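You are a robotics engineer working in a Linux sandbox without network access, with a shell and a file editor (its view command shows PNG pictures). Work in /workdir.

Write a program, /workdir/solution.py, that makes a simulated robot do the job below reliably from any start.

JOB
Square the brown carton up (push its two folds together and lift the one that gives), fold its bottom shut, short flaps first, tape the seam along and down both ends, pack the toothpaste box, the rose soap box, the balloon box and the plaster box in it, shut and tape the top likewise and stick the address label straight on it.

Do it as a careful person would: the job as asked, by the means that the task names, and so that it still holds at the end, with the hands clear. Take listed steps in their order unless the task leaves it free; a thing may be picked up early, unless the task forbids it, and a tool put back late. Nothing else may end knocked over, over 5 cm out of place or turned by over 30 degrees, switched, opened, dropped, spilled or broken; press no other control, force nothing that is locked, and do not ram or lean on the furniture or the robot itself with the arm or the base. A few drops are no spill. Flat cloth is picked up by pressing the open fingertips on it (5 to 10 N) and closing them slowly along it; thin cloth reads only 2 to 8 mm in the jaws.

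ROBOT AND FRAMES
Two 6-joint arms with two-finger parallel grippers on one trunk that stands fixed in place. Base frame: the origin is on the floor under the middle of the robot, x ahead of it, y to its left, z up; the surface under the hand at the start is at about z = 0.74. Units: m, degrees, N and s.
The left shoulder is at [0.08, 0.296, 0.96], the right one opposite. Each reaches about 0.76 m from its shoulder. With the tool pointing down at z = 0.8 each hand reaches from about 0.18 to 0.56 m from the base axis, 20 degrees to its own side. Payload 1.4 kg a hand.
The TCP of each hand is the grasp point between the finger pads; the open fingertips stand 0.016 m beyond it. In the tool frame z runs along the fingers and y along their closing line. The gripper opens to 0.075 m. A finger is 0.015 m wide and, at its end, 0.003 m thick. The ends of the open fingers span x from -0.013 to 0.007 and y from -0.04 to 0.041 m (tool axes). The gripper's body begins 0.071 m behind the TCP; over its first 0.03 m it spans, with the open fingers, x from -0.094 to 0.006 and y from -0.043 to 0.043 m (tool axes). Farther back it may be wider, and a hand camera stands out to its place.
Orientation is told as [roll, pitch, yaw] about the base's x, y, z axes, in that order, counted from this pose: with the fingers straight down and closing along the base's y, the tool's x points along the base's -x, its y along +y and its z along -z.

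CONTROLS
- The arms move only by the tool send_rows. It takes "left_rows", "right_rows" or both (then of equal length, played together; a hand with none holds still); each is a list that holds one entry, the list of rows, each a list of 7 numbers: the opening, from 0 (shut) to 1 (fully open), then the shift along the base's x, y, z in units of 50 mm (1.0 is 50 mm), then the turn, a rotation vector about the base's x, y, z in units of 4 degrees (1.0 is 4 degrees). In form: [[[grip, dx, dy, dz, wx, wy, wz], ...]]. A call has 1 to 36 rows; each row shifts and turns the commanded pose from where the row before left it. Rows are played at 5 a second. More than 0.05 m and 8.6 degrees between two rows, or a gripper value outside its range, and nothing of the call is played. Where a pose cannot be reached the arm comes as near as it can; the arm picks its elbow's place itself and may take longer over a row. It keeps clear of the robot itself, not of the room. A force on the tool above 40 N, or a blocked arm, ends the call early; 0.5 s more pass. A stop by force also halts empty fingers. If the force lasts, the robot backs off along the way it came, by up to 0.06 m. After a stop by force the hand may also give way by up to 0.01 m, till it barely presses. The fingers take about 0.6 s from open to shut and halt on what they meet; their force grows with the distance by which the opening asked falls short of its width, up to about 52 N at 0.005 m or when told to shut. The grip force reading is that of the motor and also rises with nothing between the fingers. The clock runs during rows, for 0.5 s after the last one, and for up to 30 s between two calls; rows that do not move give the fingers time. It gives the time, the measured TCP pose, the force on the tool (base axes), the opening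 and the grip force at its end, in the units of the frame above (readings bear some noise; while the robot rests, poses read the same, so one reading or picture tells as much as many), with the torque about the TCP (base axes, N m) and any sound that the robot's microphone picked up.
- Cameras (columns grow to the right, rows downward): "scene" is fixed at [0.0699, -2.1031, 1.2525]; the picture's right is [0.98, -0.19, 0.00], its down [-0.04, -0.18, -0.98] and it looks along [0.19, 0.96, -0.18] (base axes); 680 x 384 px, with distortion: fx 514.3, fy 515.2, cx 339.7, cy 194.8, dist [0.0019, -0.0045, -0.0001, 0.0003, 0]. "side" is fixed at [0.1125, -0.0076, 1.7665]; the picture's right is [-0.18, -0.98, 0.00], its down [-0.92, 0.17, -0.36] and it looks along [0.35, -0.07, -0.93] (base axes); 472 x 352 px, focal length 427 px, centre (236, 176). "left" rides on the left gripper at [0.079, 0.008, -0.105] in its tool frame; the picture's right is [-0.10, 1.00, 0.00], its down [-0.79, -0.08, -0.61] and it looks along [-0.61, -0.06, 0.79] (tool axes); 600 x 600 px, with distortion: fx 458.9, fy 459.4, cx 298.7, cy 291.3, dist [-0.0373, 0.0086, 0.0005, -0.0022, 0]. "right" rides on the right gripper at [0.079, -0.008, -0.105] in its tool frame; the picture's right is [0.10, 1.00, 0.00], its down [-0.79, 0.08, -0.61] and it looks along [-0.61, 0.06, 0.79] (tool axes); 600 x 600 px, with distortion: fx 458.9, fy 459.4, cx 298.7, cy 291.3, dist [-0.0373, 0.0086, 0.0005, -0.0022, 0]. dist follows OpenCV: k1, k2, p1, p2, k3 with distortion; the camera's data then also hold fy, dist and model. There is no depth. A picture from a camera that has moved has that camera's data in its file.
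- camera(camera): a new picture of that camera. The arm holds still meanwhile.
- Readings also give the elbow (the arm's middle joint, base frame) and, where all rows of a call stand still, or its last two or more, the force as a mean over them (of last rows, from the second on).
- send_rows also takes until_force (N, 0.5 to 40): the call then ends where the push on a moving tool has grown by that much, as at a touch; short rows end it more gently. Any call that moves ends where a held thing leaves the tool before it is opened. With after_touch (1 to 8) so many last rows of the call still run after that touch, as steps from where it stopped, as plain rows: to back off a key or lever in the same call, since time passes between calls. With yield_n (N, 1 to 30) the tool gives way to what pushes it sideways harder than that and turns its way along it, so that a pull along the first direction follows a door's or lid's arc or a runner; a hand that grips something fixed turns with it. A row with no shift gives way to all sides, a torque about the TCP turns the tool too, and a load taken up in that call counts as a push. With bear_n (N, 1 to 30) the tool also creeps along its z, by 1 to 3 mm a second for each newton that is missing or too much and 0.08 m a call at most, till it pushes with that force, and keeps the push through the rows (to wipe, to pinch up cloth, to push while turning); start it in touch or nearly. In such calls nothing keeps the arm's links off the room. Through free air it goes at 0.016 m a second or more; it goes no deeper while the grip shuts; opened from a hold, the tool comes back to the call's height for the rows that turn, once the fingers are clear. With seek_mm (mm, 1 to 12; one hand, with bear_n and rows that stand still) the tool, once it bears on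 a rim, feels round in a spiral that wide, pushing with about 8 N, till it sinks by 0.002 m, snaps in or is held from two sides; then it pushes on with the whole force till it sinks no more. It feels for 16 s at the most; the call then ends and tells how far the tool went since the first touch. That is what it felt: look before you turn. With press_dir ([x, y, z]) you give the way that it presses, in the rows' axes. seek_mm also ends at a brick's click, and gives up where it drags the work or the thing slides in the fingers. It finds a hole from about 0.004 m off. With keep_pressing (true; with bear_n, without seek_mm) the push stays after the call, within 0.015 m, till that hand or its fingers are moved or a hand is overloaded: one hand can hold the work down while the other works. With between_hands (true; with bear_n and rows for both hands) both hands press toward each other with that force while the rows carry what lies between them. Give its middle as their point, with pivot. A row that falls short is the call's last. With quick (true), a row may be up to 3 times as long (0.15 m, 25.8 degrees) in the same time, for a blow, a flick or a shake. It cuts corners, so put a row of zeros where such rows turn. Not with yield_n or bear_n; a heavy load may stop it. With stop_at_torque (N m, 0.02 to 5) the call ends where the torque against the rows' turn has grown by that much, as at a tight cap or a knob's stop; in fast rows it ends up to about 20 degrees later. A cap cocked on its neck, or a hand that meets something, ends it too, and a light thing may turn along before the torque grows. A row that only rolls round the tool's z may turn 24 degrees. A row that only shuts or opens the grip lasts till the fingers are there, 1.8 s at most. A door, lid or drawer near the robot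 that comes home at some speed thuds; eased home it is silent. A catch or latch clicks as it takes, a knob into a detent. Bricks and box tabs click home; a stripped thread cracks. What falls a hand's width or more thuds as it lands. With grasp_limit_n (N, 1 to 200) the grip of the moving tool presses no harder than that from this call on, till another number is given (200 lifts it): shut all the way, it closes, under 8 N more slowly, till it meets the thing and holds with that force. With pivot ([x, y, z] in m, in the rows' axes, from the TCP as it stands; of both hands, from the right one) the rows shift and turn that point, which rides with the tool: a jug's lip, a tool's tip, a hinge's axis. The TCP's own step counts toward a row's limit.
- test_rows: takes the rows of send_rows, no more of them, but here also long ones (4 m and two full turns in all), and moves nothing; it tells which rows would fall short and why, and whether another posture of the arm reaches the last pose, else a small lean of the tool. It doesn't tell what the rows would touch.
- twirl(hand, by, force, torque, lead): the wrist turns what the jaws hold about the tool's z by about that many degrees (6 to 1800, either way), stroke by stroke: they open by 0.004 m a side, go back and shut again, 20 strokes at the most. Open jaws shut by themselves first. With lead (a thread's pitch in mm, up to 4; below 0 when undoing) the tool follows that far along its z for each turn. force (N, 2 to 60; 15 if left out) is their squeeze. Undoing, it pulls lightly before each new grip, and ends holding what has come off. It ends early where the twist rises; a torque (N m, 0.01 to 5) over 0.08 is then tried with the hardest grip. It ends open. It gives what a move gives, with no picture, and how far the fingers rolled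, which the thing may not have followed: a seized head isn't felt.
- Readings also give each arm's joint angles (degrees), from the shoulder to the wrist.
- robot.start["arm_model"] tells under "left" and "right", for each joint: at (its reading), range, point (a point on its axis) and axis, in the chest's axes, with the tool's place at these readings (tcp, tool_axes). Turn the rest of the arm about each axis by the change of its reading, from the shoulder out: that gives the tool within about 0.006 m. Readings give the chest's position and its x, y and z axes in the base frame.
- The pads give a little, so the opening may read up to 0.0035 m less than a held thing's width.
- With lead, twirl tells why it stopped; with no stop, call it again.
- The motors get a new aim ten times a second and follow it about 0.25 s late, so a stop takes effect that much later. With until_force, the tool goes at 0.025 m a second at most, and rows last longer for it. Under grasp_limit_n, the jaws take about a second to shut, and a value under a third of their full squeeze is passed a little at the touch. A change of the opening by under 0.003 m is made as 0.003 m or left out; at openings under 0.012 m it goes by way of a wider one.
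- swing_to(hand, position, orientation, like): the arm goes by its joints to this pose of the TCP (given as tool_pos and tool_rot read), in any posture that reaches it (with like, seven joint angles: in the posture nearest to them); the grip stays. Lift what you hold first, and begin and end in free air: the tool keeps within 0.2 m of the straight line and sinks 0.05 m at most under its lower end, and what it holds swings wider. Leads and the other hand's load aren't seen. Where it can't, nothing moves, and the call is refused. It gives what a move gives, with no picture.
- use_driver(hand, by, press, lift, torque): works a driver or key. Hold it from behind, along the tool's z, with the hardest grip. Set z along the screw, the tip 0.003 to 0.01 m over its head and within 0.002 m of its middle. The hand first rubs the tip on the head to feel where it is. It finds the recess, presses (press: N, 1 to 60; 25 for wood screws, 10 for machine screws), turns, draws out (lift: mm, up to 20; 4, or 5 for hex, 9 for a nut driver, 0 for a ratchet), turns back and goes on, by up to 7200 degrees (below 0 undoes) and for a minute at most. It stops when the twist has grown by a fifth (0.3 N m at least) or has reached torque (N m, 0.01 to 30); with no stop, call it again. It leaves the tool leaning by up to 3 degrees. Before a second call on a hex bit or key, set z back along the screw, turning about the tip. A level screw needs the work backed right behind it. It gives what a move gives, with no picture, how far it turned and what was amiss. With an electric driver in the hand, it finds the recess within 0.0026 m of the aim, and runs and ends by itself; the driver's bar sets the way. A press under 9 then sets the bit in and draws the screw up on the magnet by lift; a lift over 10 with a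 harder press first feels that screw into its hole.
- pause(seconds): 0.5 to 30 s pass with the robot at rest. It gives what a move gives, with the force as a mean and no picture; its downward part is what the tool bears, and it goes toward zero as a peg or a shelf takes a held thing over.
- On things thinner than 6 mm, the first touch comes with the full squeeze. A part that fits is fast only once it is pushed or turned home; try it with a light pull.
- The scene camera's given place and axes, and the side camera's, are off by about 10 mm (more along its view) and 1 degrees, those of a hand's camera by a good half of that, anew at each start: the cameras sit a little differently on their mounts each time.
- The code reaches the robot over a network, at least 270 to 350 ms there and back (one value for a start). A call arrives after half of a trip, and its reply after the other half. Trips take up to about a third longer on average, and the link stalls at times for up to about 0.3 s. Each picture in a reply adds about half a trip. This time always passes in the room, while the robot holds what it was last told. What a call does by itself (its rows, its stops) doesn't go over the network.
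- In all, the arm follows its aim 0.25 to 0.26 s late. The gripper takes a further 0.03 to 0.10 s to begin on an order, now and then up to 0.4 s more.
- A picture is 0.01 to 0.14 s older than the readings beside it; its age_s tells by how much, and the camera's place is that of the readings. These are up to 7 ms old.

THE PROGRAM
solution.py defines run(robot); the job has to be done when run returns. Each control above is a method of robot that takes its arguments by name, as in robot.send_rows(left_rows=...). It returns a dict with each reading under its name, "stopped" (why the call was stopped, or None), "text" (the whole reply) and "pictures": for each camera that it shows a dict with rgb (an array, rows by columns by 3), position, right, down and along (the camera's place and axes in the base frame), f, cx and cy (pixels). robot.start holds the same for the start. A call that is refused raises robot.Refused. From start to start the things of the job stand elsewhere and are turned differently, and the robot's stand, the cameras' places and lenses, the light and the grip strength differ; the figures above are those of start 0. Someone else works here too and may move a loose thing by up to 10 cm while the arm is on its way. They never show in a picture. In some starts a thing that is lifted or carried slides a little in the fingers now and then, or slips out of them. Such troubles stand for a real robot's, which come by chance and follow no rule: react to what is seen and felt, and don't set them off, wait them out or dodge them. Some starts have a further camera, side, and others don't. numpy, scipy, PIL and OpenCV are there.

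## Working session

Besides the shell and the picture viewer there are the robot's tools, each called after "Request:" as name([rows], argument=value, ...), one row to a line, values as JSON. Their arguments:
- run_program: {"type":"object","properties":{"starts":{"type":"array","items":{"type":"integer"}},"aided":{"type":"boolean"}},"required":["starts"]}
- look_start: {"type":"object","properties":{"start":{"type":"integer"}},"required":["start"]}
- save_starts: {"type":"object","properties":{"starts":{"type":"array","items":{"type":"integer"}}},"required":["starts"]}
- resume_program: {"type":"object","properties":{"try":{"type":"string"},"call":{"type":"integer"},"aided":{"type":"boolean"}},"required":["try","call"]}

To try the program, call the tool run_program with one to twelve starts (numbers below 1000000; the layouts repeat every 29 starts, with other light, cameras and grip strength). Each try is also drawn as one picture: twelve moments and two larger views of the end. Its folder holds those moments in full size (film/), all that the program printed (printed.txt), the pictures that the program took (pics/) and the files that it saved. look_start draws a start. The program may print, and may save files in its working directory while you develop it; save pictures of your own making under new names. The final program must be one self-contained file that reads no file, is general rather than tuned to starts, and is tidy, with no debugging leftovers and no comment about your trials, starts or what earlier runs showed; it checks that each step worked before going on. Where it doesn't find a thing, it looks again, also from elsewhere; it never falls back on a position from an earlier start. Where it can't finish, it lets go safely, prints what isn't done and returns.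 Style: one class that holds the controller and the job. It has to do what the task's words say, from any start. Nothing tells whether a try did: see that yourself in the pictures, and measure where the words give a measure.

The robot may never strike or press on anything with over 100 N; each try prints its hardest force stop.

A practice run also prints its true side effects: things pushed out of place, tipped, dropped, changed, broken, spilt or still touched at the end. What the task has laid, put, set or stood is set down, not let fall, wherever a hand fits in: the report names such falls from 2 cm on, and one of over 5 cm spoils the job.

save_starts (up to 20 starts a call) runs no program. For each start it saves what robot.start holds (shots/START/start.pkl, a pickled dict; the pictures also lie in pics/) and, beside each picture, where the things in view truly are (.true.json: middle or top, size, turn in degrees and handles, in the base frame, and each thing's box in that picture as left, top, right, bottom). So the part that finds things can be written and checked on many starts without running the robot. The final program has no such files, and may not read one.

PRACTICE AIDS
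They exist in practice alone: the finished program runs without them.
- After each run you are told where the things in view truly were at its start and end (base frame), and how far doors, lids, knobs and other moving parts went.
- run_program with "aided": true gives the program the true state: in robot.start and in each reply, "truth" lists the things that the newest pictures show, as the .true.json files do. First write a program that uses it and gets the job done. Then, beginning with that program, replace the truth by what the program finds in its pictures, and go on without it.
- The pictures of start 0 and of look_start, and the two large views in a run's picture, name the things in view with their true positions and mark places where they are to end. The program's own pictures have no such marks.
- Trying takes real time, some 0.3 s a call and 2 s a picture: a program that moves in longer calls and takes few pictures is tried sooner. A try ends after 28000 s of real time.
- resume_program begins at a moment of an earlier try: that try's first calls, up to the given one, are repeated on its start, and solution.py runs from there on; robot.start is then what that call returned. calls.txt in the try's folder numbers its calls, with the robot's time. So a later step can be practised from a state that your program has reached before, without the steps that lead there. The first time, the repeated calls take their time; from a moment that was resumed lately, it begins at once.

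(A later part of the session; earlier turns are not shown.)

```bash
cd /workdir && cat src/p0*.py src/p1*.py
```

```text
"""Erects, packs, tapes and labels a carton with two arms.

Poses are 4 x 4 matrices in the base frame; lengths are in metres and angles in degrees. Things are modelled as sets of
blocks, which serve both to find them in the hands' pictures and to keep the arms clear of them.
"""
import itertools
from types import SimpleNamespace

import cv2
import numpy as np
from scipy.optimize import least_squares
from scipy.spatial.transform import Rotation

X, Y, Z = np.eye(3)
TABLE = 0.74

HANDS = {'left': 1, 'right': -1}
SHOULDERS = {h: np.array([0.06, 0.3 * side, 0.96]) for h, side in HANDS.items()}
DOWN = np.diag([-1.0, 1, -1, 1])
TIP = 0.016
JAW = 0.075
JOINT_RANGE = np.array([[-148, 173], [-88, 118], [2, 175], [-88, 88], [2, 178], [-118, 118]], float)
MOTOR_STIFFNESS = np.array([300, 400, 400, 14, 12, 11.0])
LINK_SAG = np.array([0.05, 0.05, 0.13, 0.4, 0.4, 0.4])
# What is to be expected of an arm's errors: six joint offsets, shift and turn of its camera, shift and tilt of its mount.
ARM_ERRORS = [0.6, 0.6, 0.6, 2.5, 2.5, 2.5, 0.004, 0.004, 0.009, 0.45, 0.45, 0.45, 0.006, 0.003, 0.003, 0.3, 0.6]
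FINGER_BALLS = np.array([[0, 0.002, 0.011, 0.005], [-0.008, 0.004, -0.006, 0.011], [-0.02, 0.009, -0.029, 0.019],
                         [-0.055, 0.012, -0.048, 0.017], [-0.08, 0.012, -0.058, 0.014]])
PALM_BALLS = np.array([[x, y, -0.074, 0.019] for x in (-0.077, -0.044, -0.011) for y in (-0.03, 0, 0.03)]
                      + [[-0.044, 0, z, 0.034] for z in (-0.11, -0.145, -0.18)])
CAMERA_BALLS = np.array([[x, 0, -0.125, 0.012] for x in (0.005, 0.022, 0.039, 0.056)] + [[0.087, 0, -0.118, 0.022]])
# Joint angles from which either hand overlooks its half of the table, varied enough to reveal the arm's errors.
SURVEY = [[20, 0, 140, -25, 60, -95], [45, -5, 140, 20, 130, -75], [40, -10, 105, 65, 80, 10], [15, 50, 50, 65, 45, -45],
          [30, 30, 80, 75, 135, -100], [-30, 0, 120, 75, 55, -70], [-30, 0, 120, 45, 55, 65]]
REST = np.array([-25, -25, 115, 45, 90, 0.0])

# Colour and size of each box, in the order of packing.
BOXES = {'toothpaste box': ('teal', (0.135, 0.038, 0.032)), 'rose soap box': ('pink', (0.082, 0.054, 0.03)),
         'balloon box': ('yellow', (0.072, 0.048, 0.036)), 'plaster box': ('blue', (0.078, 0.05, 0.026))}
# Where each box goes, from the middle of the carton's floor; the last one lies on the others.
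SEATS = dict(zip(BOXES, ((0.034, -0.005, 0), (-0.024, 0.046, 0), (-0.022, -0.05, 0), (0, 0, 0.034))))
# From the middle of the carton's walls to its shut top, and to the gun's roller when that bears on a short wall.
TOP, WALL = 0.053, 0.1355
LABEL = (0.114, 0.076, 0.0004)
FEEDER_TOP = 0.075
HANDLE, ROLL, ROLLER = np.array([[-0.0876, -0.018, 0.029], [0.037, 0.0093, 0.029], [0.1415, -0.0505, 0.029]])

# Hue, its spread, and the least and greatest strength of each colour, in logarithmic chroma.
COLOURS = {'teal': (185, 19, 0.35, 9), 'pink': (18, 32, 0.2, 9), 'yellow': (-81, 11, 0.45, 9), 'blue': (139, 27, 0.3, 9),
           'brown': (-57, 17, 0.24, 1.5), 'orange': (-70, 16, 0.7, 9), 'green': (214, 40, 0.06, 0.33),
           'white': (0, 180, 0, 0.075)}


# -------------------------------------------------------------------- geometry

def cos(a):
    return np.cos(np.radians(a))


def sin(a):
    return np.sin(np.radians(a))


def length(v):
    return np.linalg.norm(v, axis=-1)


def unit(v):
    return np.asarray(v, float) / np.linalg.norm(v)


def cross(a, b):
    return a[..., [1, 2, 0]] * b[..., [2, 0, 1]] - a[..., [2, 0, 1]] * b[..., [1, 2, 0]]


def level(a):
    """The level unit vector with bearing a."""
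    return np.array([cos(a), sin(a), 0.0])


def bearing(v):
    return np.degrees(np.arctan2(v[1], v[0]))


def wrap(a, period=360):
    return (a + period / 2) % period - period / 2


def pose(p=(0, 0, 0), R=np.eye(3)):
    T = np.eye(4)
    T[:3, :3], T[:3, 3] = R, p
    return T


def spun(vector):
    return cv2.Rodrigues(np.radians(vector))[0]


def turn(axis, a, about=(0, 0, 0)):
    """The rotation by a about an axis through a point."""
    R = spun(unit(axis) * a)
    return pose(about - R @ np.asarray(about, float), R)


def on_table(x, y, yaw):
    return pose((x, y, TABLE)) @ turn(Z, yaw)


def raised(T, height):
    return pose(height * Z) @ T


def aimed(p, z, x=None, y=None):
    """The pose at p with this z axis and its x or y axis as near as may be to the one given."""
    z = unit(z)
    x = unit(cross(y, z) if x is None else x - z * (x @ z))
    return pose(p, np.column_stack([x, cross(z, x), z]))


def tip_at(p, z, x=None, y=None):
    """The tool pose with the fingertips at p."""
    return aimed(p, z, x, y) @ pose(-TIP * Z)


def apply(T, points):
    return np.asarray(points, float) @ T[:3, :3].T + T[:3, 3]


def step(A, B):
    """Shift and rotation vector that lead from pose A to pose B."""
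    return B[:3, 3] - A[:3, 3], Rotation.from_matrix(B[:3, :3] @ A[:3, :3].T).as_rotvec(degrees=True)


def close_to(A, B, distance, angle):
    shift, spin = step(A, B)
    return length(shift) < distance and length(spin) < angle


def blend(A, B, k):
    shift, spin = step(A, B)
    return pose(A[:3, 3] + k * shift, spun(k * spin) @ A[:3, :3])


inverse = np.linalg.inv


def block(T, size, at=(0, 0, 0)):
    """A cuboid, as the map from the unit cube."""
    return T @ pose(at, np.diag(size))


def disc(T, radius, height, at):
    return [block(T @ pose(at) @ turn(Z, a), (1.954 * radius, 0.523 * radius, height)) for a in range(0, 180, 30)]


def spots(blocks, pitch, fill=1.0):
    """Points that fill the blocks, or that share of them, about `pitch` apart."""
    rows = lambda size: np.linspace(-fill / 2, fill / 2, int(size / pitch) + 2) if size > 0.006 else [0]
    return np.vstack([apply(B, grid(*map(rows, length(B[:3, :3].T)))) for B in blocks])


def grid(*axes):
    return np.array(list(itertools.product(*axes)))


def balls_at(points, radius):
    return np.column_stack([points, np.broadcast_to(radius, len(points))])


def moved(T, balls):
    return balls_at(apply(T, balls[:, :3]), balls[:, 3])


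def gap(balls, others):
    """The least distance between two sets of balls."""
    return (length(balls[:, None, :3] - others[:, :3]) - balls[:, 3:] - others[:, 3]).min()


def clearance(balls, blocks):
    """The least distance from balls to blocks."""
    size = np.linalg.norm(blocks[:, :3, :3], axis=1)[:, None]
    out = np.abs((balls[:, :3] - blocks[:, None, :3, 3]) @ blocks[:, :3, :3]) / size - size / 2
    return (length(np.maximum(out, 0)) + np.minimum(out.max(2), 0) - balls[:, 3]).min()


def carton_blocks(K, shear, upper, lower):
    """The carton's panels: z along the tube, y along its long walls, and flaps in the order far, left, near, right."""
    across, blocks = 0.085 * level(-shear), []
    for k, (middle, facing) in enumerate(((across, 0), (0.12 * Y, 90 - shear), (-across, 180), (-0.12 * Y, 270 - shear))):
        wall, (width, height) = K @ pose(middle) @ turn(Z, facing) @ pose(0.00175 * X), ((0.24, 0.101), (0.17, 0.094))[k % 2]
        blocks.append(block(wall, (0.0035, width, height)))
        for end, angles in ((0, upper), (180, lower)):
            hinge = wall @ turn(X, end) @ pose(height / 2 * Z) @ turn(Y, -angles[k])
            blocks.append(block(hinge, (0.0035, width - 0.006, 0.0855), 0.04275 * Z))
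    return np.array(blocks)


# -------------------------------------------------------------------- pictures

CUBE_EDGES = [np.roll([[a, b, -0.5], [a, b, 0.5]], k, 1) for k in range(3) for a in (-0.5, 0.5) for b in (-0.5, 0.5)]


def chroma(rgb):
    logs = np.log(rgb + 4)
    return logs[..., ::2] - logs[..., 1:2]


def develop(picture):
    """A picture with a mask for each colour; the green table sets its white balance."""
    rgb = cv2.GaussianBlur(np.asarray(picture['rgb'], np.float32), (0, 0), 0.7)
    c, light = chroma(cv2.GaussianBlur(rgb, (0, 0), 0.8)), rgb.max(-1)
    table = c[(np.abs(c.sum(-1) + 0.26) < 0.13) & (np.abs(c[..., 0] - c[..., 1]) < 0.16) & (light > 90)]
    c -= (np.median(table[::7], 0) if len(table) > 8000 else (-0.1, -0.12)) + np.array([0.12, 0.08])
    hue, strength = np.degrees(np.arctan2(c[..., 1], c[..., 0])), length(c)
    masks = {name: (np.abs(wrap(hue - mid)) < spread) & (low < strength) & (strength < high) 
             & (light > (150 if name == 'white' else 55)) for name, (mid, spread, low, high) in COLOURS.items()}
    masks['dark'] = (light < 55) | (light < 95) & (strength < 0.45) & ~(masks['green'] & (light > 70))
    axes = Rotation.from_matrix(np.column_stack([picture[k] for k in ('right', 'down', 'along')])).as_matrix()
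    return SimpleNamespace(rgb=rgb, masks=masks, camera=pose(picture['position'], axes),
                           f=np.array([picture['f'], picture.get('fy', picture['f'])]),
                           centre=np.array([picture['cx'], picture['cy']]), dist=picture.get('dist', np.zeros(5)))


def project(view, points):
    """Pixels of points given in the camera's frame; outside the picture for points that it cannot show."""
    xy = points[..., :2] / np.maximum(points[..., 2:], 1e-3)
    x, y = xy[..., :1], xy[..., 1:]
    r2, (k1, k2, p1, p2, k3) = x * x + y * y, view.dist
    bent = xy * (1 + r2 * (k1 + r2 * (k2 + r2 * k3)) + 2 * (p1 * y + p2 * x)) + r2 * (p2, p1)
    return np.where(r2 < 1.2, bent * view.f + view.centre, -99).astype(np.float32)


def sample(image, pixels, outside=0):
    """The image at a table of pixels."""
    return cv2.remap(image.astype(np.float32, copy=False), pixels, None, cv2.INTER_LINEAR, borderValue=(outside,) * 3)


def unclear(view, colour):
    """Where a picture does not tell whether a thing of this colour ends: on the dark robot and on the thing's other parts."""
    masks, others = view.masks, {'brown': 'dark', 'orange': 'blue', 'white': 'robot'}
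    return masks['robot' if colour in ('white', 'black') else 'dark'] | masks[others.get(colour, 'white')]


def evidence(view, colour, points):
    """For a table of points in the base frame: 1 where the picture shows the colour, -1 where it shows the bare table."""
    return sample(1.0 * view.masks[colour] - view.masks['green'], project(view, apply(inverse(view.camera), points)))


def covered(view, blocks):
    """The part of a picture that these blocks take up, generously."""
    cover = np.zeros(view.rgb.shape[:2], np.uint8)
    for B in inverse(view.camera) @ blocks:
        pixels = project(view, spots([B], 0.02))
        pixels = pixels[(pixels != -99).all(1)].astype(np.int32)
        if len(pixels):
            cv2.fillConvexPoly(cover, cv2.convexHull(pixels), 1)
    return cv2.dilate(cover, np.ones((9, 9))) > 0


def without(view, blocks):
    """A view in which these blocks count as dark, so that their colours are not taken for another thing's."""
    cover = covered(view, blocks)
    masks = {name: mask | cover if name == 'dark' else mask & ~cover for name, mask in view.masks.items()}
    return SimpleNamespace(**{**vars(view), 'masks': masks})


def hidden(rays, blocks, reach=np.inf):
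    """Which rays from the origin meet a block within `reach` times their length."""
    into = inverse(blocks)
    along = np.einsum('kij,nj->nki', into[:, :3, :3], rays) + 1e-12
    ends = (np.array([-0.5, 0.5])[:, None, None, None] - into[:, :3, 3]) / along
    return (np.maximum(ends.min(0).max(-1), 0) < np.minimum(ends.max(0).min(-1), reach)).any(1)


def placed(blocks, index, places):
    return np.einsum('nij,nj->ni', blocks[index, :3, :3], places) + blocks[index, :3, 3]


def edges(view, blocks, colour, radius):
    """Matches the outline of blocks (in the camera's frame) with the border of a colour, within `radius` pixels.

    Returns for each match the block, the place on it, and the normal of the plane of sight that it should lie in.
    """
    outline = []
    for i, (B, eye) in enumerate(zip(blocks, inverse(blocks)[:, :3, 3])):
        for ends in CUBE_EDGES:
            if (ends.sum(0) * eye > 0.5).sum() == 1:
                a, b = apply(B, ends)
                normal, n = unit(cross(a, b)), int(length(b - a) / 0.006 + 0.4)
                normal *= -np.sign(normal @ B[:3, 3])
                outline += [(i, *(ends[0] + (k + 0.5) / n * (ends[1] - ends[0])), *normal) for k in range(n)]
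    outline = np.reshape(outline, (-1, 7))
    rays = placed(blocks, outline[:, 0].astype(int), outline[:, 1:4])
    rays /= length(rays)[:, None]
    keep = (project(view, rays) > 0).all(1) & ~hidden(rays + 2 * outline[:, 4:] / view.f[0], blocks)
    index, places, out, rays = outline[keep, 0].astype(int), outline[keep, 1:4], outline[keep, 4:], rays[keep]
    if not keep.any():
        return index, places, out
    steps = np.arange(-radius - 4, radius + 5)
    pixels = project(view, rays[:, None] + steps[:, None] * out[:, None] / view.f[0])
    own, other = sample(view.masks[colour], pixels), 1 - sample(view.masks[colour] | unclear(view, colour), pixels, 1)
    border = np.min([own[:, :-8], own[:, 1:-7], other[:, 7:-1], other[:, 8:]], 0) > 0.7
    first, rows = np.argmin(np.where(border, np.abs(steps[4:-4]), 1e3), 1), np.arange(len(index))[:, None]
    middle = np.clip(first + own[rows, first[:, None] + np.arange(9)].sum(1).astype(int), 3, len(steps) - 4)
    across = sample(view.rgb, pixels)[rows, middle[:, None] + np.arange(-3, 4)]
    across -= across[:, -1:]
    share = np.einsum('nkc,nc->nk', across, across[:, 0]) / (length(across[:, :1]) ** 2 + 1e-6)
    offset, keep = steps[middle] - 3.5 + np.clip(share, 0, 1).sum(1), border.any(1)
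    return index[keep], places[keep], (out - offset[:, None] / view.f[0] * rays)[keep]


def fit(views, model, spread, radii, start=()):
    """Fits model(x), which gives the cameras' poses and a list of (colour, blocks), to the colour borders in the views.

    x is expected within `spread` of zero; `start` is a guess at its first entries. Returns x, its uncertainty and the
    number of matches that agree with it.
    """
    spread = np.asarray(spread, float)
    x, nudges = np.r_[start, np.zeros(len(spread) - len(start))] / spread, 1e-3 * np.eye(len(spread))

    def misses(x):
        cameras, parts = model(x * spread)
        cameras, rows = inverse(cameras), [np.zeros(0)]
        for i, j, (index, places, normals) in matches:
            points = apply(cameras[i], placed(parts[j][1], index, places))
            rows.append(views[i].f[0] * (points * normals).sum(1) / length(points))
        return np.concatenate(rows)

    for radius in radii:
        cameras, parts = model(x * spread)
        matches = [(i, j, edges(view, inverse(cameras[i]) @ blocks, colour, radius))
                   for i, view in enumerate(views) for j, (colour, blocks) in enumerate(parts)]
        matches = [match for match in matches if len(match[2][0])]
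        miss, change, scale = misses(x), np.zeros(len(x)), radius / 4
        slopes = np.column_stack([(misses(x + nudge) - miss) / 1e-3 for nudge in nudges])
        for _ in range(8):
            weights = 1 / (scale ** 2 + (miss + slopes @ change) ** 2) / 9
            doubt = inverse(slopes.T * weights @ slopes + np.eye(len(x)))
            change = -doubt @ (slopes.T * weights @ miss + x)
        x += change
    return x * spread, np.sqrt(np.diag(doubt)) * spread, (np.abs(miss + slopes @ change) < 1.5).sum()
```

```bash
cd /workdir && cat src/p2*.py
```

```text
class Packer:
    def __init__(self, robot):
        self.robot, self.reading = robot, robot.start
        self.random = np.random.default_rng(0)
        self.errors, self.offsets = np.zeros(34), {h: np.zeros(6) for h in HANDS}
        self.bases, self.mounts = {h: np.eye(4) for h in HANDS}, {h: np.eye(4) for h in HANDS}
        self.held = {h: None for h in HANDS}
        self.opening = {h: min(1.0, self.width(h) / JAW) for h in HANDS}
        self.aim, self.sent, self.lens = {}, {}, {}
        self.places, self.sizes = {}, {name: size for name, (_, size) in BOXES.items()}
        self.carton = SimpleNamespace(lying=True, shear=87.7, upper=np.zeros(4), lower=np.zeros(4))
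        self.table = SimpleNamespace(near=0.15, far=0.8, right=-0.75, left=0.75)
        self.furniture = [block(pose((0, 0, 0.8)), (0.3, 0.8, 0.18)), block(pose((0, 0, 1.2)), (0.16, 0.12, 0.8))]
        self.gun_home = self.parking = self.squaring = self.bench = self.landing = self.packing = self.finishing = None
        self.packed, self.labelled = {}, False
        for h in HANDS:
            self.rebase(h)

    # ---------------------------------------------------------------- kinematics

    def joints(self, h, T):
        """The joint angles for a tool pose; the elbow's is less than 14 where the pose is too far away."""
        T = inverse(self.bases[h]) @ T
        side, x, z = HANDS[h], T[:3, 0], T[:3, 2]
        wrist = T[:3, 3] - 0.1664 * z - 0.044 * x - SHOULDERS[h]
        out = level(bearing(wrist))
        pitch = wrap(bearing((z[2], z @ out)) - 90) + 90
        r, up = wrist @ out - 0.02 - 0.074 * sin(pitch), wrist[2] - 0.074 * cos(pitch)
        bend = np.degrees(np.arccos(np.clip((r * r + up * up - 0.264 ** 2 - 0.2522 ** 2) / (2 * 0.264 * 0.2522), -1, 1)))
        shoulder = bearing((up, r)) - bearing((0.264 + 0.2522 * cos(bend), 0.2522 * sin(bend)))
        x0 = cos(pitch) * out - sin(pitch) * Z
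        return np.array([-side * bearing(out), shoulder, bend + 13.76, pitch - shoulder - bend - 13.76,
                         90 + side * np.degrees(np.arcsin(np.clip(z @ cross(Z, out), -1, 1))),
                         -side * bearing((x @ x0, z @ cross(x0, x)))])

    @staticmethod
    def nominal(h, q):
        """Tool pose, points on the six joint axes and those axes, for joint angles q, as the robot reckons them."""
        side, out = HANDS[h], level(-HANDS[h] * q[0])
        across, link = cross(Z, out), lambda a: sin(a) * out + cos(a) * Z
        shoulder = SHOULDERS[h] + 0.02 * out
        elbow = shoulder + 0.264 * link(q[1])
        forearm = elbow + 0.2522 * link(q[1] + q[2] - 13.76)
        ahead, x0 = link(q[1] + q[2] + q[3]), link(q[1] + q[2] + q[3] + 90)
        wrist = forearm + 0.074 * ahead
        z = sin(q[4]) * ahead - side * cos(q[4]) * across
        x = cos(q[5]) * x0 - side * sin(q[5]) * cross(z, x0)
        return (pose(wrist + 0.1664 * z + 0.044 * x, np.column_stack([x, cross(z, x), z])),
                np.array([SHOULDERS[h], shoulder, elbow, forearm, wrist, wrist]),
                np.array([-side * Z, across, across, across, -side * x0, -side * z]))

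    def chain(self, h, q):
        """The same for the arm as it is truly mounted."""
        (T, points, axes), B = self.nominal(h, q), self.bases[h]
        return B @ T, apply(B, points), axes @ B[:3, :3].T

    def limits(self, h):
        low, high = JOINT_RANGE.T + self.offsets[h]
        return np.maximum(low, (-999, -999, 26, -999, -999, -999)), high

    def margin(self, h, *poses):
        """The least distance of any joint from its limits in these poses; negative where one is out of reach."""
        (low, high), q = self.limits(h), np.array([self.joints(h, T) for T in poses])
        return min((q - low).min(), (high - q).min())

    def reachable(self, h, T):
        """The joint angles for T, or for the nearest pose that the arm can take; the place counts most."""
        q, (low, high) = self.joints(h, T), self.limits(h)
        if min((q - low).min(), (high - q).min()) >= 1.5:
            return q

        def miss(angles):
            shift, spin = step(self.chain(h, angles)[0], T)
            return np.r_[1500 * shift, spin]
        return least_squares(miss, np.clip(q, low + 1.6, high - 1.6), bounds=(low + 1.5, high - 1.5), max_nfev=25).x

    def weights(self, h, q):
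        """The torques that the arm's own weight and that of its load put on the joints."""
        T, points, axes = self.chain(h, q)
        torque = lambda at, weight: cross(axes, at - points)[:, 2] * -weight
        own = torque(apply(T, (-0.035, 0, -0.11)), 7.8)
        for k, weight in ((1, 14.7), (2, 9.8), (3, 3.9)):
            own += torque((points[k] + points[k + 1]) / 2, weight) * (np.arange(6) <= k)
        held = self.held[h]
        return own, torque(apply(T @ held.pose, (0.02, 0, 0)), held.weight) if held else np.zeros(6)

    def motors(self, h):
        return np.delete(self.reading[h + '_joint angles'], 2)

    def tool(self, h):
        """Where the tool truly is: the motors' readings, corrected for their offsets and for the sag of the links."""
        q = self.motors(h) + self.offsets[h]
        return self.chain(h, q + LINK_SAG * sum(self.weights(h, q)))[0]

    def command(self, h, T):
        """The pose to ask of the robot for the tool to come to rest at T."""
        q = self.reachable(h, T)
        own, load = self.weights(h, q)
        q = q - self.offsets[h] - LINK_SAG * (own + load) - np.degrees(load / MOTOR_STIFFNESS)
        return self.nominal(h, np.clip(q, *(JOINT_RANGE + (0.5, -0.5)).T))[0]

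    def pushing(self, h, K, T, force=(0, 0, 0), at=TIP * Z):
        """The aim under which the soft arm rests at T while it pushes with this force, both given in the frame K."""
        q = self.reachable(h, K @ T)
        T, points, axes = self.chain(h, q)
        torques = cross(axes, apply(T, at) - points) @ K[:3, :3] @ force
        return self.chain(h, q + np.degrees(torques / MOTOR_STIFFNESS))[0]

    def body(self, h, q, opening=None):
        """Balls (x, y, z, radius) that fill the fingers (the first ten), the hand, the arm and the camera (the last five)."""
        finger = FINGER_BALLS + (0, JAW / 2 * (self.opening[h] if opening is None else opening), 0, 0)
        T, (_, shoulder, elbow, forearm, wrist, _), axes = self.chain(h, q)
        knee = elbow + 0.06 * cross(unit(forearm - elbow), axes[1])
        return np.vstack([moved(T, np.stack([finger, finger * (1, -1, 1, 1)], 1).reshape(-1, 4)), moved(T, PALM_BALLS),
                          balls_at([wrist + 0.06 * HANDS[h] * axes[4], forearm, elbow], (0.036, 0.04, 0.048)),
                          balls_at(np.linspace(knee, forearm, 7)[1:-1], 0.032),
                          balls_at(np.linspace(shoulder, elbow, 6)[1:-1], 0.042), moved(T, CAMERA_BALLS)])

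    def bulk(self, h, q=None, opening=None):
        """The balls of an arm and of what it holds, by default as it stands."""
        q = self.joints(h, self.tool(h)) if q is None else q
        balls, held = self.body(h, q, opening), self.held[h]
        return np.vstack([balls, moved(self.chain(h, q)[0] @ held.pose, held.balls)]) if held else balls

    # ---------------------------------------------------------------- motion

    @staticmethod
    def other(h):
        return 'left' if h == 'right' else 'right'

    def fingertip(self, h):
        return apply(self.tool(h), TIP * Z)

    def force(self, h):
        return np.array(self.reading[h + '_force'])

    def width(self, h):
        return self.reading[h + '_gripper_width']

    def rebase(self, h):
        """Takes the place where a free hand has come to rest for its aim."""
        self.aim[h] = self.tool(h)
        self.sent[h] = self.command(h, self.aim[h])

    def play(self, paths, **options):
        """Sends lists of (aim, opening), one list a hand. Returns False where they end at a touch that was asked for."""
        sent, rows = {h: self.sent[h] for h in paths}, []
        for goals in zip(*paths.values()):
            ends = {h: self.command(h, T) for h, (T, _) in zip(paths, goals)}
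            steps = {h: step(sent[h], ends[h]) for h in paths}
            n = int(max(max(length(shift) / 0.049, length(spin) / 8.5) for shift, spin in steps.values())) + 1
            rows += n * [{h: [float(v) for v in (opening, *(steps[h][0] / n / 0.05), *(steps[h][1] / n / 4))]
                          for h, (_, opening) in zip(paths, goals)}]
            sent = ends
        for first in range(0, len(rows), 36):
            self.reading = self.robot.send_rows(**{h + '_rows': [[row[h] for row in rows[first:first + 36]]] for h in paths},
                                                **options)
            if self.reading['stopped']:
                for h in HANDS:
                    self.aim[h], self.sent[h] = self.tool(h), self.nominal(h, self.motors(h))[0]
                self.opening.update({h: rows[first][h][0] for h in paths})
                if 'as much as was asked' in self.reading['stopped']:
                    return False
                raise RuntimeError(self.reading['stopped'])
        for h, path in paths.items():
            (self.aim[h], self.opening[h]), self.sent[h] = path[-1], sent[h]
            if h + ' hand out of reach' in self.reading['text']:
                self.rebase(h)
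        return True

    def move(self, left=None, right=None, speed=0.03, spin=7, **options):
        """Moves along straight lines, by at most `speed` and `spin` a row.

        A hand's goal is a pose, a (pose, opening), or a list of such, which the hands pass together.
        """
        goals = {h: g if isinstance(g, list) else [g] for h, g in zip(HANDS, (left, right)) if g is not None}
        paths = {h: [(self.aim[h], self.opening[h])] for h in goals}
        for i in range(max(map(len, goals.values()))):
            leg = {}
            for h, way in goals.items():
                goal, (start, opening) = way[min(i, len(way) - 1)], paths[h][-1]
                leg[h] = (start, *goal) if isinstance(goal, tuple) else (start, goal, opening)
            n = int(max(length(d) / limit for A, B, _ in leg.values() for d, limit in zip(step(A, B), (speed, spin))) + 0.999) or 1
            for h, (A, B, opening) in leg.items():
                paths[h] += [(blend(A, B, k / n), opening) for k in range(1, n + 1)]
        return self.play({h: path[1:] for h, path in paths.items()}, **options)

    def go(self, h, goal, **options):
        return self.move(**{h: goal}, **options)

    def set_jaws(self, h, opening, **options):
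        self.play({h: [(self.aim[h], opening)] * 2}, **options)

    def grip(self, h, width, force):
        """Shuts the jaws. Returns whether there is something of about this width between them."""
        self.set_jaws(h, 0, grasp_limit_n=force)
        return abs(self.width(h) - width + 0.001) < 0.003 + 0.08 * width

    def feel(self, h, T, force):
        """Moves toward T till something stops the hand. Returns how far from T that is."""
        for _ in range(5):
            before = self.fingertip(h)
            if self.go(h, T, speed=0.004, until_force=force) or length(self.fingertip(h) - before) < 0.002:
                break
        return length(step(self.tool(h), T)[0])

    def roominess(self, h, blocks, opening=None):
        """A function of an arm's joint angles: how far it then is from the blocks and from the other arm."""
        others = self.bulk(self.other(h))

        def room(q):
            balls = self.bulk(h, q, opening)
            return min(clearance(balls, blocks), gap(balls, others) - 0.01, (balls[:, 2] - balls[:, 3]).min() - TABLE)
        return room

    def route(self, h, start, goal, room):
        """Joint angles that lead from start to goal through free air, or None."""
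        ends, (low, high) = [(q, room(q) - 0.002) for q in (start, goal)], self.limits(h)
        span = lambda a, b: length((a - b) * (1, 1, 0.8, 0.5, 0.5, 0.25))
        free = lambda q: room(q) >= min(0.025, *(had + 0.001 * span(q, end) for end, had in ends))
        clear = lambda a, b: all(map(free, self.random.permutation(np.linspace(a, b, int(span(a, b) / 2) + 3)[1:-1])))
        if clear(start, goal):
            return [start, goal]
        trees, found = ([[start]], [[goal]]), []
        for attempt in range(900):
            q = start + (goal - start) * self.random.uniform(-0.1, 1.1) + self.random.normal(0, 8 + attempt / 12, 6)
            q = np.clip(q, low + 4, high - 4)
            if free(q):
                ways = [next((way + [q] for way in sorted(tree, key=lambda way: span(way[-1], q))[:3] if clear(way[-1], q)), None)
                        for tree in trees]
                if all(ways):
                    found.append(ways[0] + ways[1][-2::-1])
                for tree, way in zip(trees, ways):
                    tree += [way] if way else []
            if found and attempt + 20 * len(found) > 70:
                return min(found, key=lambda way: sum(map(span, way, way[1:])))

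    def travel(self, h, T, opening=None, blocks=None):
        """Takes a hand to a pose round whatever is in its way."""
        opening = self.opening[h] if opening is None else opening
        blocks = self.obstacles() if blocks is None else blocks
        start, goal = self.reachable(h, self.aim[h]), self.reachable(h, T)
        way = self.route(h, start, goal, self.roominess(h, blocks, max(opening, self.opening[h])))
        if way is None:
            raise RuntimeError(f'no free way for the {h} hand')
        path, pace = [], 0.7 if self.held[h] else 1
        for a, b in zip(way, way[1:]):
            poses = [self.chain(h, q)[0] for q in np.linspace(a, b, 11)]
            n = max(length(d) / limit for A, B in zip(poses, poses[1:]) for d, limit in zip(step(A, B), (0.0044, 0.8)))
            path += [(self.chain(h, q)[0], opening) for q in [*np.linspace(a, b, int(n / pace) + 2)[1:], b]]
        self.play({h: path})

    def retire(self, *hands):
        for h in hands:
            if not close_to(self.aim[h], self.chain(h, REST)[0], 0.02, 5):
                self.travel(h, self.chain(h, REST)[0])

    def bring(self, **goals):
        """Takes hands to their (pose, opening) while neither is at work; one that has no goal, or is in the way, retires first."""
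        for h, (T, opening) in goals.items():
            if len(goals) == 1 or gap(self.bulk(h, self.reachable(h, T), opening), self.bulk(self.other(h))) < 0.05:
                self.retire(self.other(h))
        for h, (T, opening) in goals.items():
            self.travel(h, T, opening)

    def ease(self, h, poses, blocks, opening=None):
        """How well an arm can take these poses: its least room, or its joints' least margin at a millimetre a degree."""
        least = self.margin(h, *poses) / 1000
        for T in poses:
            if least > -0.03:
                balls = self.body(h, self.joints(h, T), opening)
                least = min(least, clearance(balls, blocks), (balls[4:, 2] - balls[4:, 3]).min() - TABLE)
        return least
```

```bash
cd /workdir && cat src/p3*.py
```

```text
    # ---------------------------------------------------------------- the things

    def carton_frame(self, T=None, form=None):
        """The frame in the middle of the carton's walls."""
        T, form = self.places['carton'] if T is None else T, form or self.carton
        if form.lying:
            return T @ pose((0.0035 + 0.085 * cos(form.shear)) * Z) @ turn(Y, -90)
        return T @ pose((0.0525 if form.lower.any() else 0.136) * Z)

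    def parts(self, name, T=None, form=None):
        """The (colour, blocks) of a thing that stands on the table at T."""
        T, form = self.places[name] if T is None else T, form or self.carton
        if name == 'carton':
            parts = {'brown': carton_blocks(self.carton_frame(T, form), form.shear, form.upper, form.lower)}
        elif name == 'label':
            parts = {'white': [block(T, LABEL, FEEDER_TOP * Z)], 'black': [block(T, (0.118, 0.12, 0.074), (0.0265, 0, 0.037))]}
        elif name == 'tape gun':
            parts = {'orange': disc(T, 0.0533, 0.051, ROLL),
                     'blue': [block(T, (0.128, 0.019, 0.03), HANDLE)] + disc(T, 0.0367, 0.002, ROLL + 0.0245 * Z)}
        else:
            parts = {BOXES[name][0]: [block(T, self.sizes[name], self.sizes[name][2] / 2 * Z)]}
        return [(colour, np.array(blocks)) for colour, blocks in parts.items()]

    def solid(self, name, T=None):
        """All blocks of a thing, with the gun's nose, whose colours are of no use."""
        T = self.places[name] if T is None else T
        nose = [block(T @ pose((0.112, -0.024, 0.029)) @ turn(Z, -38), (0.1, 0.036, 0.056))] if name == 'tape gun' else []
        return np.array([B for _, blocks in self.parts(name, T) for B in blocks] + nose)

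    def obstacles(self, *skipped):
        return np.concatenate([self.furniture] + [self.solid(name) for name in self.places if name not in skipped])

    # ---------------------------------------------------------------- seeing

    def snap(self, h):
        """A new picture from a hand's camera."""
        view = develop(self.robot.camera(camera=h)['pictures'][h])
        read = pose(self.reading[h + '_tool_pos'],
                    Rotation.from_euler('xyz', self.reading[h + '_tool_rot'], degrees=True).as_matrix() * (-1, 1, -1))
        if h not in self.lens:
            self.lens[h] = SimpleNamespace(mount=inverse(read) @ view.camera, f=view.f, centre=view.centre, dist=view.dist)
        view.hand, view.tool = h, self.tool(h)
        view.angles = self.joints(h, view.tool) - self.offsets[h]
        view.camera = view.tool @ self.lens[h].mount @ self.mounts[h]
        balls = np.vstack([self.body(k, self.joints(k, self.tool(k)))[:-5 if k == h else None] for k in HANDS])
        arms = covered(view, np.array([block(pose(ball[:3], view.tool[:3, :3]), 3 * [2 * ball[3] + 0.008]) for ball in balls]))
        view.masks.update(robot=view.masks['dark'] & arms, black=view.masks['dark'] & ~arms)
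        return view

    def search(self, views, name, places):
        """That of the places (x, y, yaw) at which the views show a thing best."""
        x, y, c, s, scores = places[:, :1], places[:, 1:2], cos(places[:, 2:]), sin(places[:, 2:]), []
        for colour, blocks in self.parts(name, pose(TABLE * Z)):
            a, b, z = self.random.permutation(spots(blocks, 0.04, 0.8))[:60 if name == 'carton' else 24].T
            chunks = np.array_split(np.stack([x + c * a - s * b, y + s * a + c * b, z + 0 * x], -1), len(places) // 9000 + 1)
            scores.append(sum(np.concatenate([evidence(view, colour, chunk).mean(1) for chunk in chunks]) for view in views))
        return places[np.argmax(np.min(scores, 0) + 0.3 * np.sum(scores, 0))]

    def guess(self, views, name, near=None, span=0.12, swing=30):
        """The rough place of a thing: anywhere on the table, or within span and swing of a place."""
        if near is None:
            table, yaws = self.table, {'carton': range(-60, 61, 15), 'label': range(-75, 76, 25), 'tape gun': range(0, 360, 20)}
            places = grid(np.arange(table.near, table.far, 0.02), np.arange(table.right, table.left, 0.02),
                          yaws.get(name, range(-90, 90, 30)))
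        else:
            shifts = np.arange(-span, span + 0.001, 0.015)
            places = (*near[:2, 3], bearing(near[:, 0])) + grid(shifts, shifts, np.arange(-swing, swing + 1, 10))
        shifts = np.arange(-0.016, 0.017, 0.004)
        x, y, yaw = self.search(views, name, self.search(views, name, places) + grid(shifts, shifts, range(-18, 19, 3)))
        return on_table(x, y, yaw)

    def calibrate(self, views, names, radii):
        """Fits the offsets of the joints, the mounts of arms and cameras and the places of things to the views."""
        def unpack(x):
            arms, things = list(zip(HANDS, x[:34].reshape(2, 17))), zip(names, x[34:].reshape(-1, 3))
            return ({h: a[:6] for h, a in arms}, {h: pose(a[6:9], spun(a[9:12])) for h, a in arms},
                    {h: pose(a[12:15]) @ turn(X, a[15], SHOULDERS[h]) @ turn(Y, a[16], SHOULDERS[h]) for h, a in arms},
                    {name: self.places[name] @ pose((*t[:2], 0)) @ turn(Z, t[2]) for name, t in things})

        def model(x):
            offsets, mounts, bases, places = unpack(x)
            return ([bases[v.hand] @ self.nominal(v.hand, v.angles + offsets[v.hand])[0] @ self.lens[v.hand].mount @ mounts[v.hand]
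                     for v in views], [(colour, places[name] @ blocks) for name in names for colour, blocks in shapes[name]])
        shapes = {name: self.parts(name, np.eye(4)) for name in names}
        x, doubt, agreeing = fit(views, model, 2 * ARM_ERRORS + len(names) * [0.05, 0.05, 15], radii, self.errors)
        for view, camera in zip(views, model(x)[0]):
            view.camera = camera
        self.errors, (self.offsets, self.mounts, self.bases, places) = x[:34], unpack(x)
        self.places.update(places)
        return doubt, agreeing

    def refine(self, views, name, T):
        """Fits a thing near T to the views. Returns how many matches agree (none unless it is sure), its place and its form."""
        def unpack(x):
            form = self.carton
            if len(x) > 3:
                form = SimpleNamespace(**{**vars(form), 'shear': form.shear + x[3], 'upper': form.upper + x[4:]})
            return T @ pose((*x[:2], 0)) @ turn(Z, x[2]), form
        cameras, spread = np.array([view.camera for view in views]), [0.02, 0.02, 10]
        if name == 'carton' and self.carton.shear < 80:
            spread += [8] + 4 * [0.1 if self.carton.upper.min() > 80 else 8]
        x, doubt, agreeing = fit(views, lambda x: (cameras, self.parts(name, *unpack(x))), spread, (16, 10, 6, 4, 3))
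        signs = np.concatenate([evidence(view, colour, spots(blocks, 0.02, 0.8)[None])[0]
                                for colour, blocks in self.parts(name, *unpack(x)) for view in views])
        self.note(name, unpack(x)[0], doubt, agreeing, signs.sum() / (np.abs(signs).sum() + 1))
        sure = agreeing >= 15 and doubt[:2].max() < 0.002 and doubt[2] < 2.5 and signs.sum() > 0.2 * np.abs(signs).sum()
        return agreeing * sure, *unpack(x)

    def note(self, *a):
        pass

    def in_sight(self, h, q, points, others):
        """The share of the points that a hand's camera shows at joint angles q, past the balls of the arms."""
        lens = self.lens[h]
        camera = self.chain(h, q)[0] @ lens.mount
        balls = moved(inverse(camera), np.vstack([self.bulk(h, q, 1 if not self.held[h] else None), others]))
        balls = balls[balls[:, 2] > 0.03]
        rays = apply(inverse(camera), points)
        along = np.clip(rays @ balls[:, :3].T / length(rays)[:, None] ** 2, 0, 1)
        free = (length(along[..., None] * rays[:, None] - balls[:, :3]) > 1.1 * balls[:, 3]).all(1)
        return (free & (np.abs(project(lens, rays) - lens.centre) < 0.95 * lens.centre).all(1)).mean()

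    def look(self, h, points, earlier=(), slope=(35, 85)):
        """Takes a hand to where it sees the points, from another side than the earlier views, and takes a picture."""
        middle, size = points.mean(0), length(points - points.mean(0)).max()
        points, now, others = self.random.permutation(points)[:40], self.joints(h, self.aim[h]), self.bulk(self.other(h))
        room, ranked = self.roominess(h, self.obstacles(), 1), []
        for _ in range(4000):
            around, down, roll, nod, far = self.random.uniform((0, slope[0], 0, 0, 0.17 + size), (360, slope[1], 360, 22, 0.3 + 1.4 * size))
            sight = cos(down) * level(around) - sin(down) * Z
            T = aimed(middle - far * sight, sight, x=level(roll)) @ turn(X, -nod) @ inverse(self.lens[h].mount)
            if self.margin(h, T) > 6 and room(q := self.joints(h, T)) > 0.03:
                alike = max([0] + [sight @ unit(middle - view.camera[:3, 3]) - 0.6 for view in earlier])
                ranked.append((self.in_sight(h, q, points, others) - alike - 0.5 * far - 0.001 * length(q - now), T))
                if len(ranked) == 60:
                    break
        if ranked:
            self.travel(h, max(ranked, key=lambda entry: entry[0])[1], None if self.held[h] else 1)
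        return self.snap(h)

    def find(self, name, *hands, least=1):
        """Looks for a thing, first where it was, then from other sides and all over the table."""
        views = []
        for attempt in range(6):
            h, last = hands[attempt % len(hands)], self.places.get(name)
            if last is not None and attempt < least + 2:
                views.append(self.look(h, spots(self.solid(name), 0.04, 1 + 0.5 * (attempt >= least)), views))
            else:
                x, y = self.random.uniform((0.35, 0.1), (0.55, 0.45)) * (1, HANDS[h])
                views.append(self.look(h, spots([block(on_table(x, y, 0), (0.3, 0.3, 0.01))], 0.06), views))
            if len(views) >= least and self.spot(views, name, anywhere=last is None or attempt >= least + 2):
                return self.places[name]
        raise RuntimeError(f'the {name} is not to be seen')

    def spot(self, views, name, anywhere=False):
        """Whether the views show a thing surely, near its last place or anywhere; notes where."""
        if name in BOXES and 'tape gun' in self.places:
            views = [without(view, self.solid('tape gun')) for view in views]
        T = self.guess(views, name, None if anywhere else self.places[name])
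        agreeing, T, form = max((self.refine(views, name, T @ turn(Z, a)) for a in ((0, 45, 90, 135) if name in BOXES else (0,))),
                                key=lambda found: found[0])
        if agreeing:
            if name in BOXES and T[:, 0] @ self.places.get(name, T)[:, 0] < 0:
                T = T @ turn(Z, 180)
            self.places[name], self.carton = T, form
        return agreeing > 0

    def confirm(self, name, *hands):
        """Makes sure, from where the hands stand, that a thing has not been moved since it was found."""
        views, expected, form = [self.snap(h) for h in hands], self.places[name], self.carton
        colour, blocks = self.parts(name)[0]
        signs = np.concatenate([evidence(view, colour, spots(blocks, 0.02, 0.9)[None])[0] for view in views])
        moved_off = self.spot(views, name) and not close_to(expected, self.places[name], 0.012, 5)
        self.note('confirm', name, (signs < -0.5).sum(), (signs > 0.5).sum(), step(expected, self.places[name]))
        if moved_off or (signs < -0.5).sum() > 10 + 0.15 * (signs > 0.5).sum():
            raise RuntimeError(f'the {name} has been moved')
        self.places[name], self.carton = expected, form

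    def gauge(self, h, *views):
        """Finds how a thing sits in a hand, from that hand's picture and any others."""
        views, held, tool = [self.snap(h), *views], self.held[h], self.tool(h)
        cameras, shape = np.array([view.camera for view in views]), self.parts(held.name, np.eye(4))
        seated = lambda x: pose(x[:3], spun(x[3:])) @ held.pose
        x, doubt, agreeing = fit(views, lambda x: (cameras, [(colour, tool @ seated(x) @ blocks) for colour, blocks in shape]),
                                 (0.008, 0.003, 0.006, 1.5, 5, 1.5), (40, 20, 10, 5, 3))
        self.note('gauge', x, doubt, agreeing)
        if agreeing >= 15:
            held.pose = seated(x)

    def chart(self, views):
        """Finds the table's edges and what stands along its back."""
        xs, ys = np.arange(0.12, 1.0, 0.01), np.arange(-0.9, 0.9, 0.01)
        grid = np.stack(np.broadcast_arrays(xs[:, None], ys, TABLE), -1)
        seen = lambda colour: sum(sample(v.masks[colour], project(v, apply(inverse(v.camera), grid))) for v in views)
        green, white = seen('green'), seen('white')
        top = cv2.morphologyEx(np.uint8((green > 0.9) & (green > 0.5 * white)), cv2.MORPH_OPEN, np.ones((5, 5)))
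        rows, columns = np.nonzero(top.sum(1) > 15)[0], np.nonzero(top.sum(0) > 12)[0]
        if not len(rows) or not len(columns):
            raise RuntimeError('the table is not to be seen')
        standing = cv2.morphologyEx(np.uint8((white > 0.9) & (green < 0.5)), cv2.MORPH_OPEN, np.ones((3, 3)))
        feet = []
        for band in np.array_split(np.arange(columns[0], columns[-1]), 13):
            behind = [x for x, row in zip(xs, standing[:, band]) if row.any() and x > xs[rows[0]] + 0.3]
            if 'label' in self.places and np.abs(ys[band] - self.places['label'][1, 3]).min() < 0.1:
                behind = [x for x in behind if x > self.places['label'][0, 3] + 0.1]
            feet.append((min(behind + [0.95]), ys[band].mean(), 0.01 * len(band) + 0.01))
        self.table = SimpleNamespace(near=xs[rows[0]], far=min(0.8, max(x for x, _, _ in feet)), right=ys[columns[0]], left=ys[columns[-1]])
        return [block(pose((x, y, TABLE)) @ turn(Y, 15), (0.2, width, 0.29), (0.1, 0, 0.145)) for x, y, width in feet]

    def survey(self):
        """Overlooks the table, learns the errors of arms and cameras from that, and finds all things."""
        unknown = np.array(self.furniture + [block(on_table(0.5, 0, 0), (0.8, 1.8, 0.1), 0.05 * Z),
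                                             block(on_table(0.6, 0, 0) @ turn(Y, 20), (0.3, 1.0, 0.3), (0.15, 0, 0.15))])
        views, hands = [], sorted(HANDS, key=lambda h: HANDS[h] * self.aim[h][1, 3])
        for q, h in itertools.product(SURVEY, hands):
            self.travel(h, self.chain(h, np.array(q, float))[0], 1, unknown)
            views.append(self.snap(h))
        self.places['carton'] = self.guess(views, 'carton')
        self.calibrate(views, ['carton'], (60, 40, 25, 15, 8))
        self.chart(views)
        self.places.update({name: self.guess(views, name) for name in ('tape gun', 'label')})
        self.calibrate(views, list(self.places), (20, 12, 8))
        names = ['tape gun', 'label', *BOXES]
        for name in names:
            if not self.spot(views, name, anywhere=True):
                self.places.pop(name, None)
        doubt, agreeing = self.calibrate(views, list(self.places), (6, 4, 3))
        self.note('calibration', doubt, agreeing)
        if agreeing < 300:
            raise RuntimeError('the flat carton is not to be seen')
        self.furniture += self.chart(views)
        for h in HANDS:
            self.rebase(h)
        for name in names:
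            if name not in self.places:
                self.find(name, *sorted(HANDS, reverse=name in ('tape gun', 'plaster box')))
        self.views = views
```

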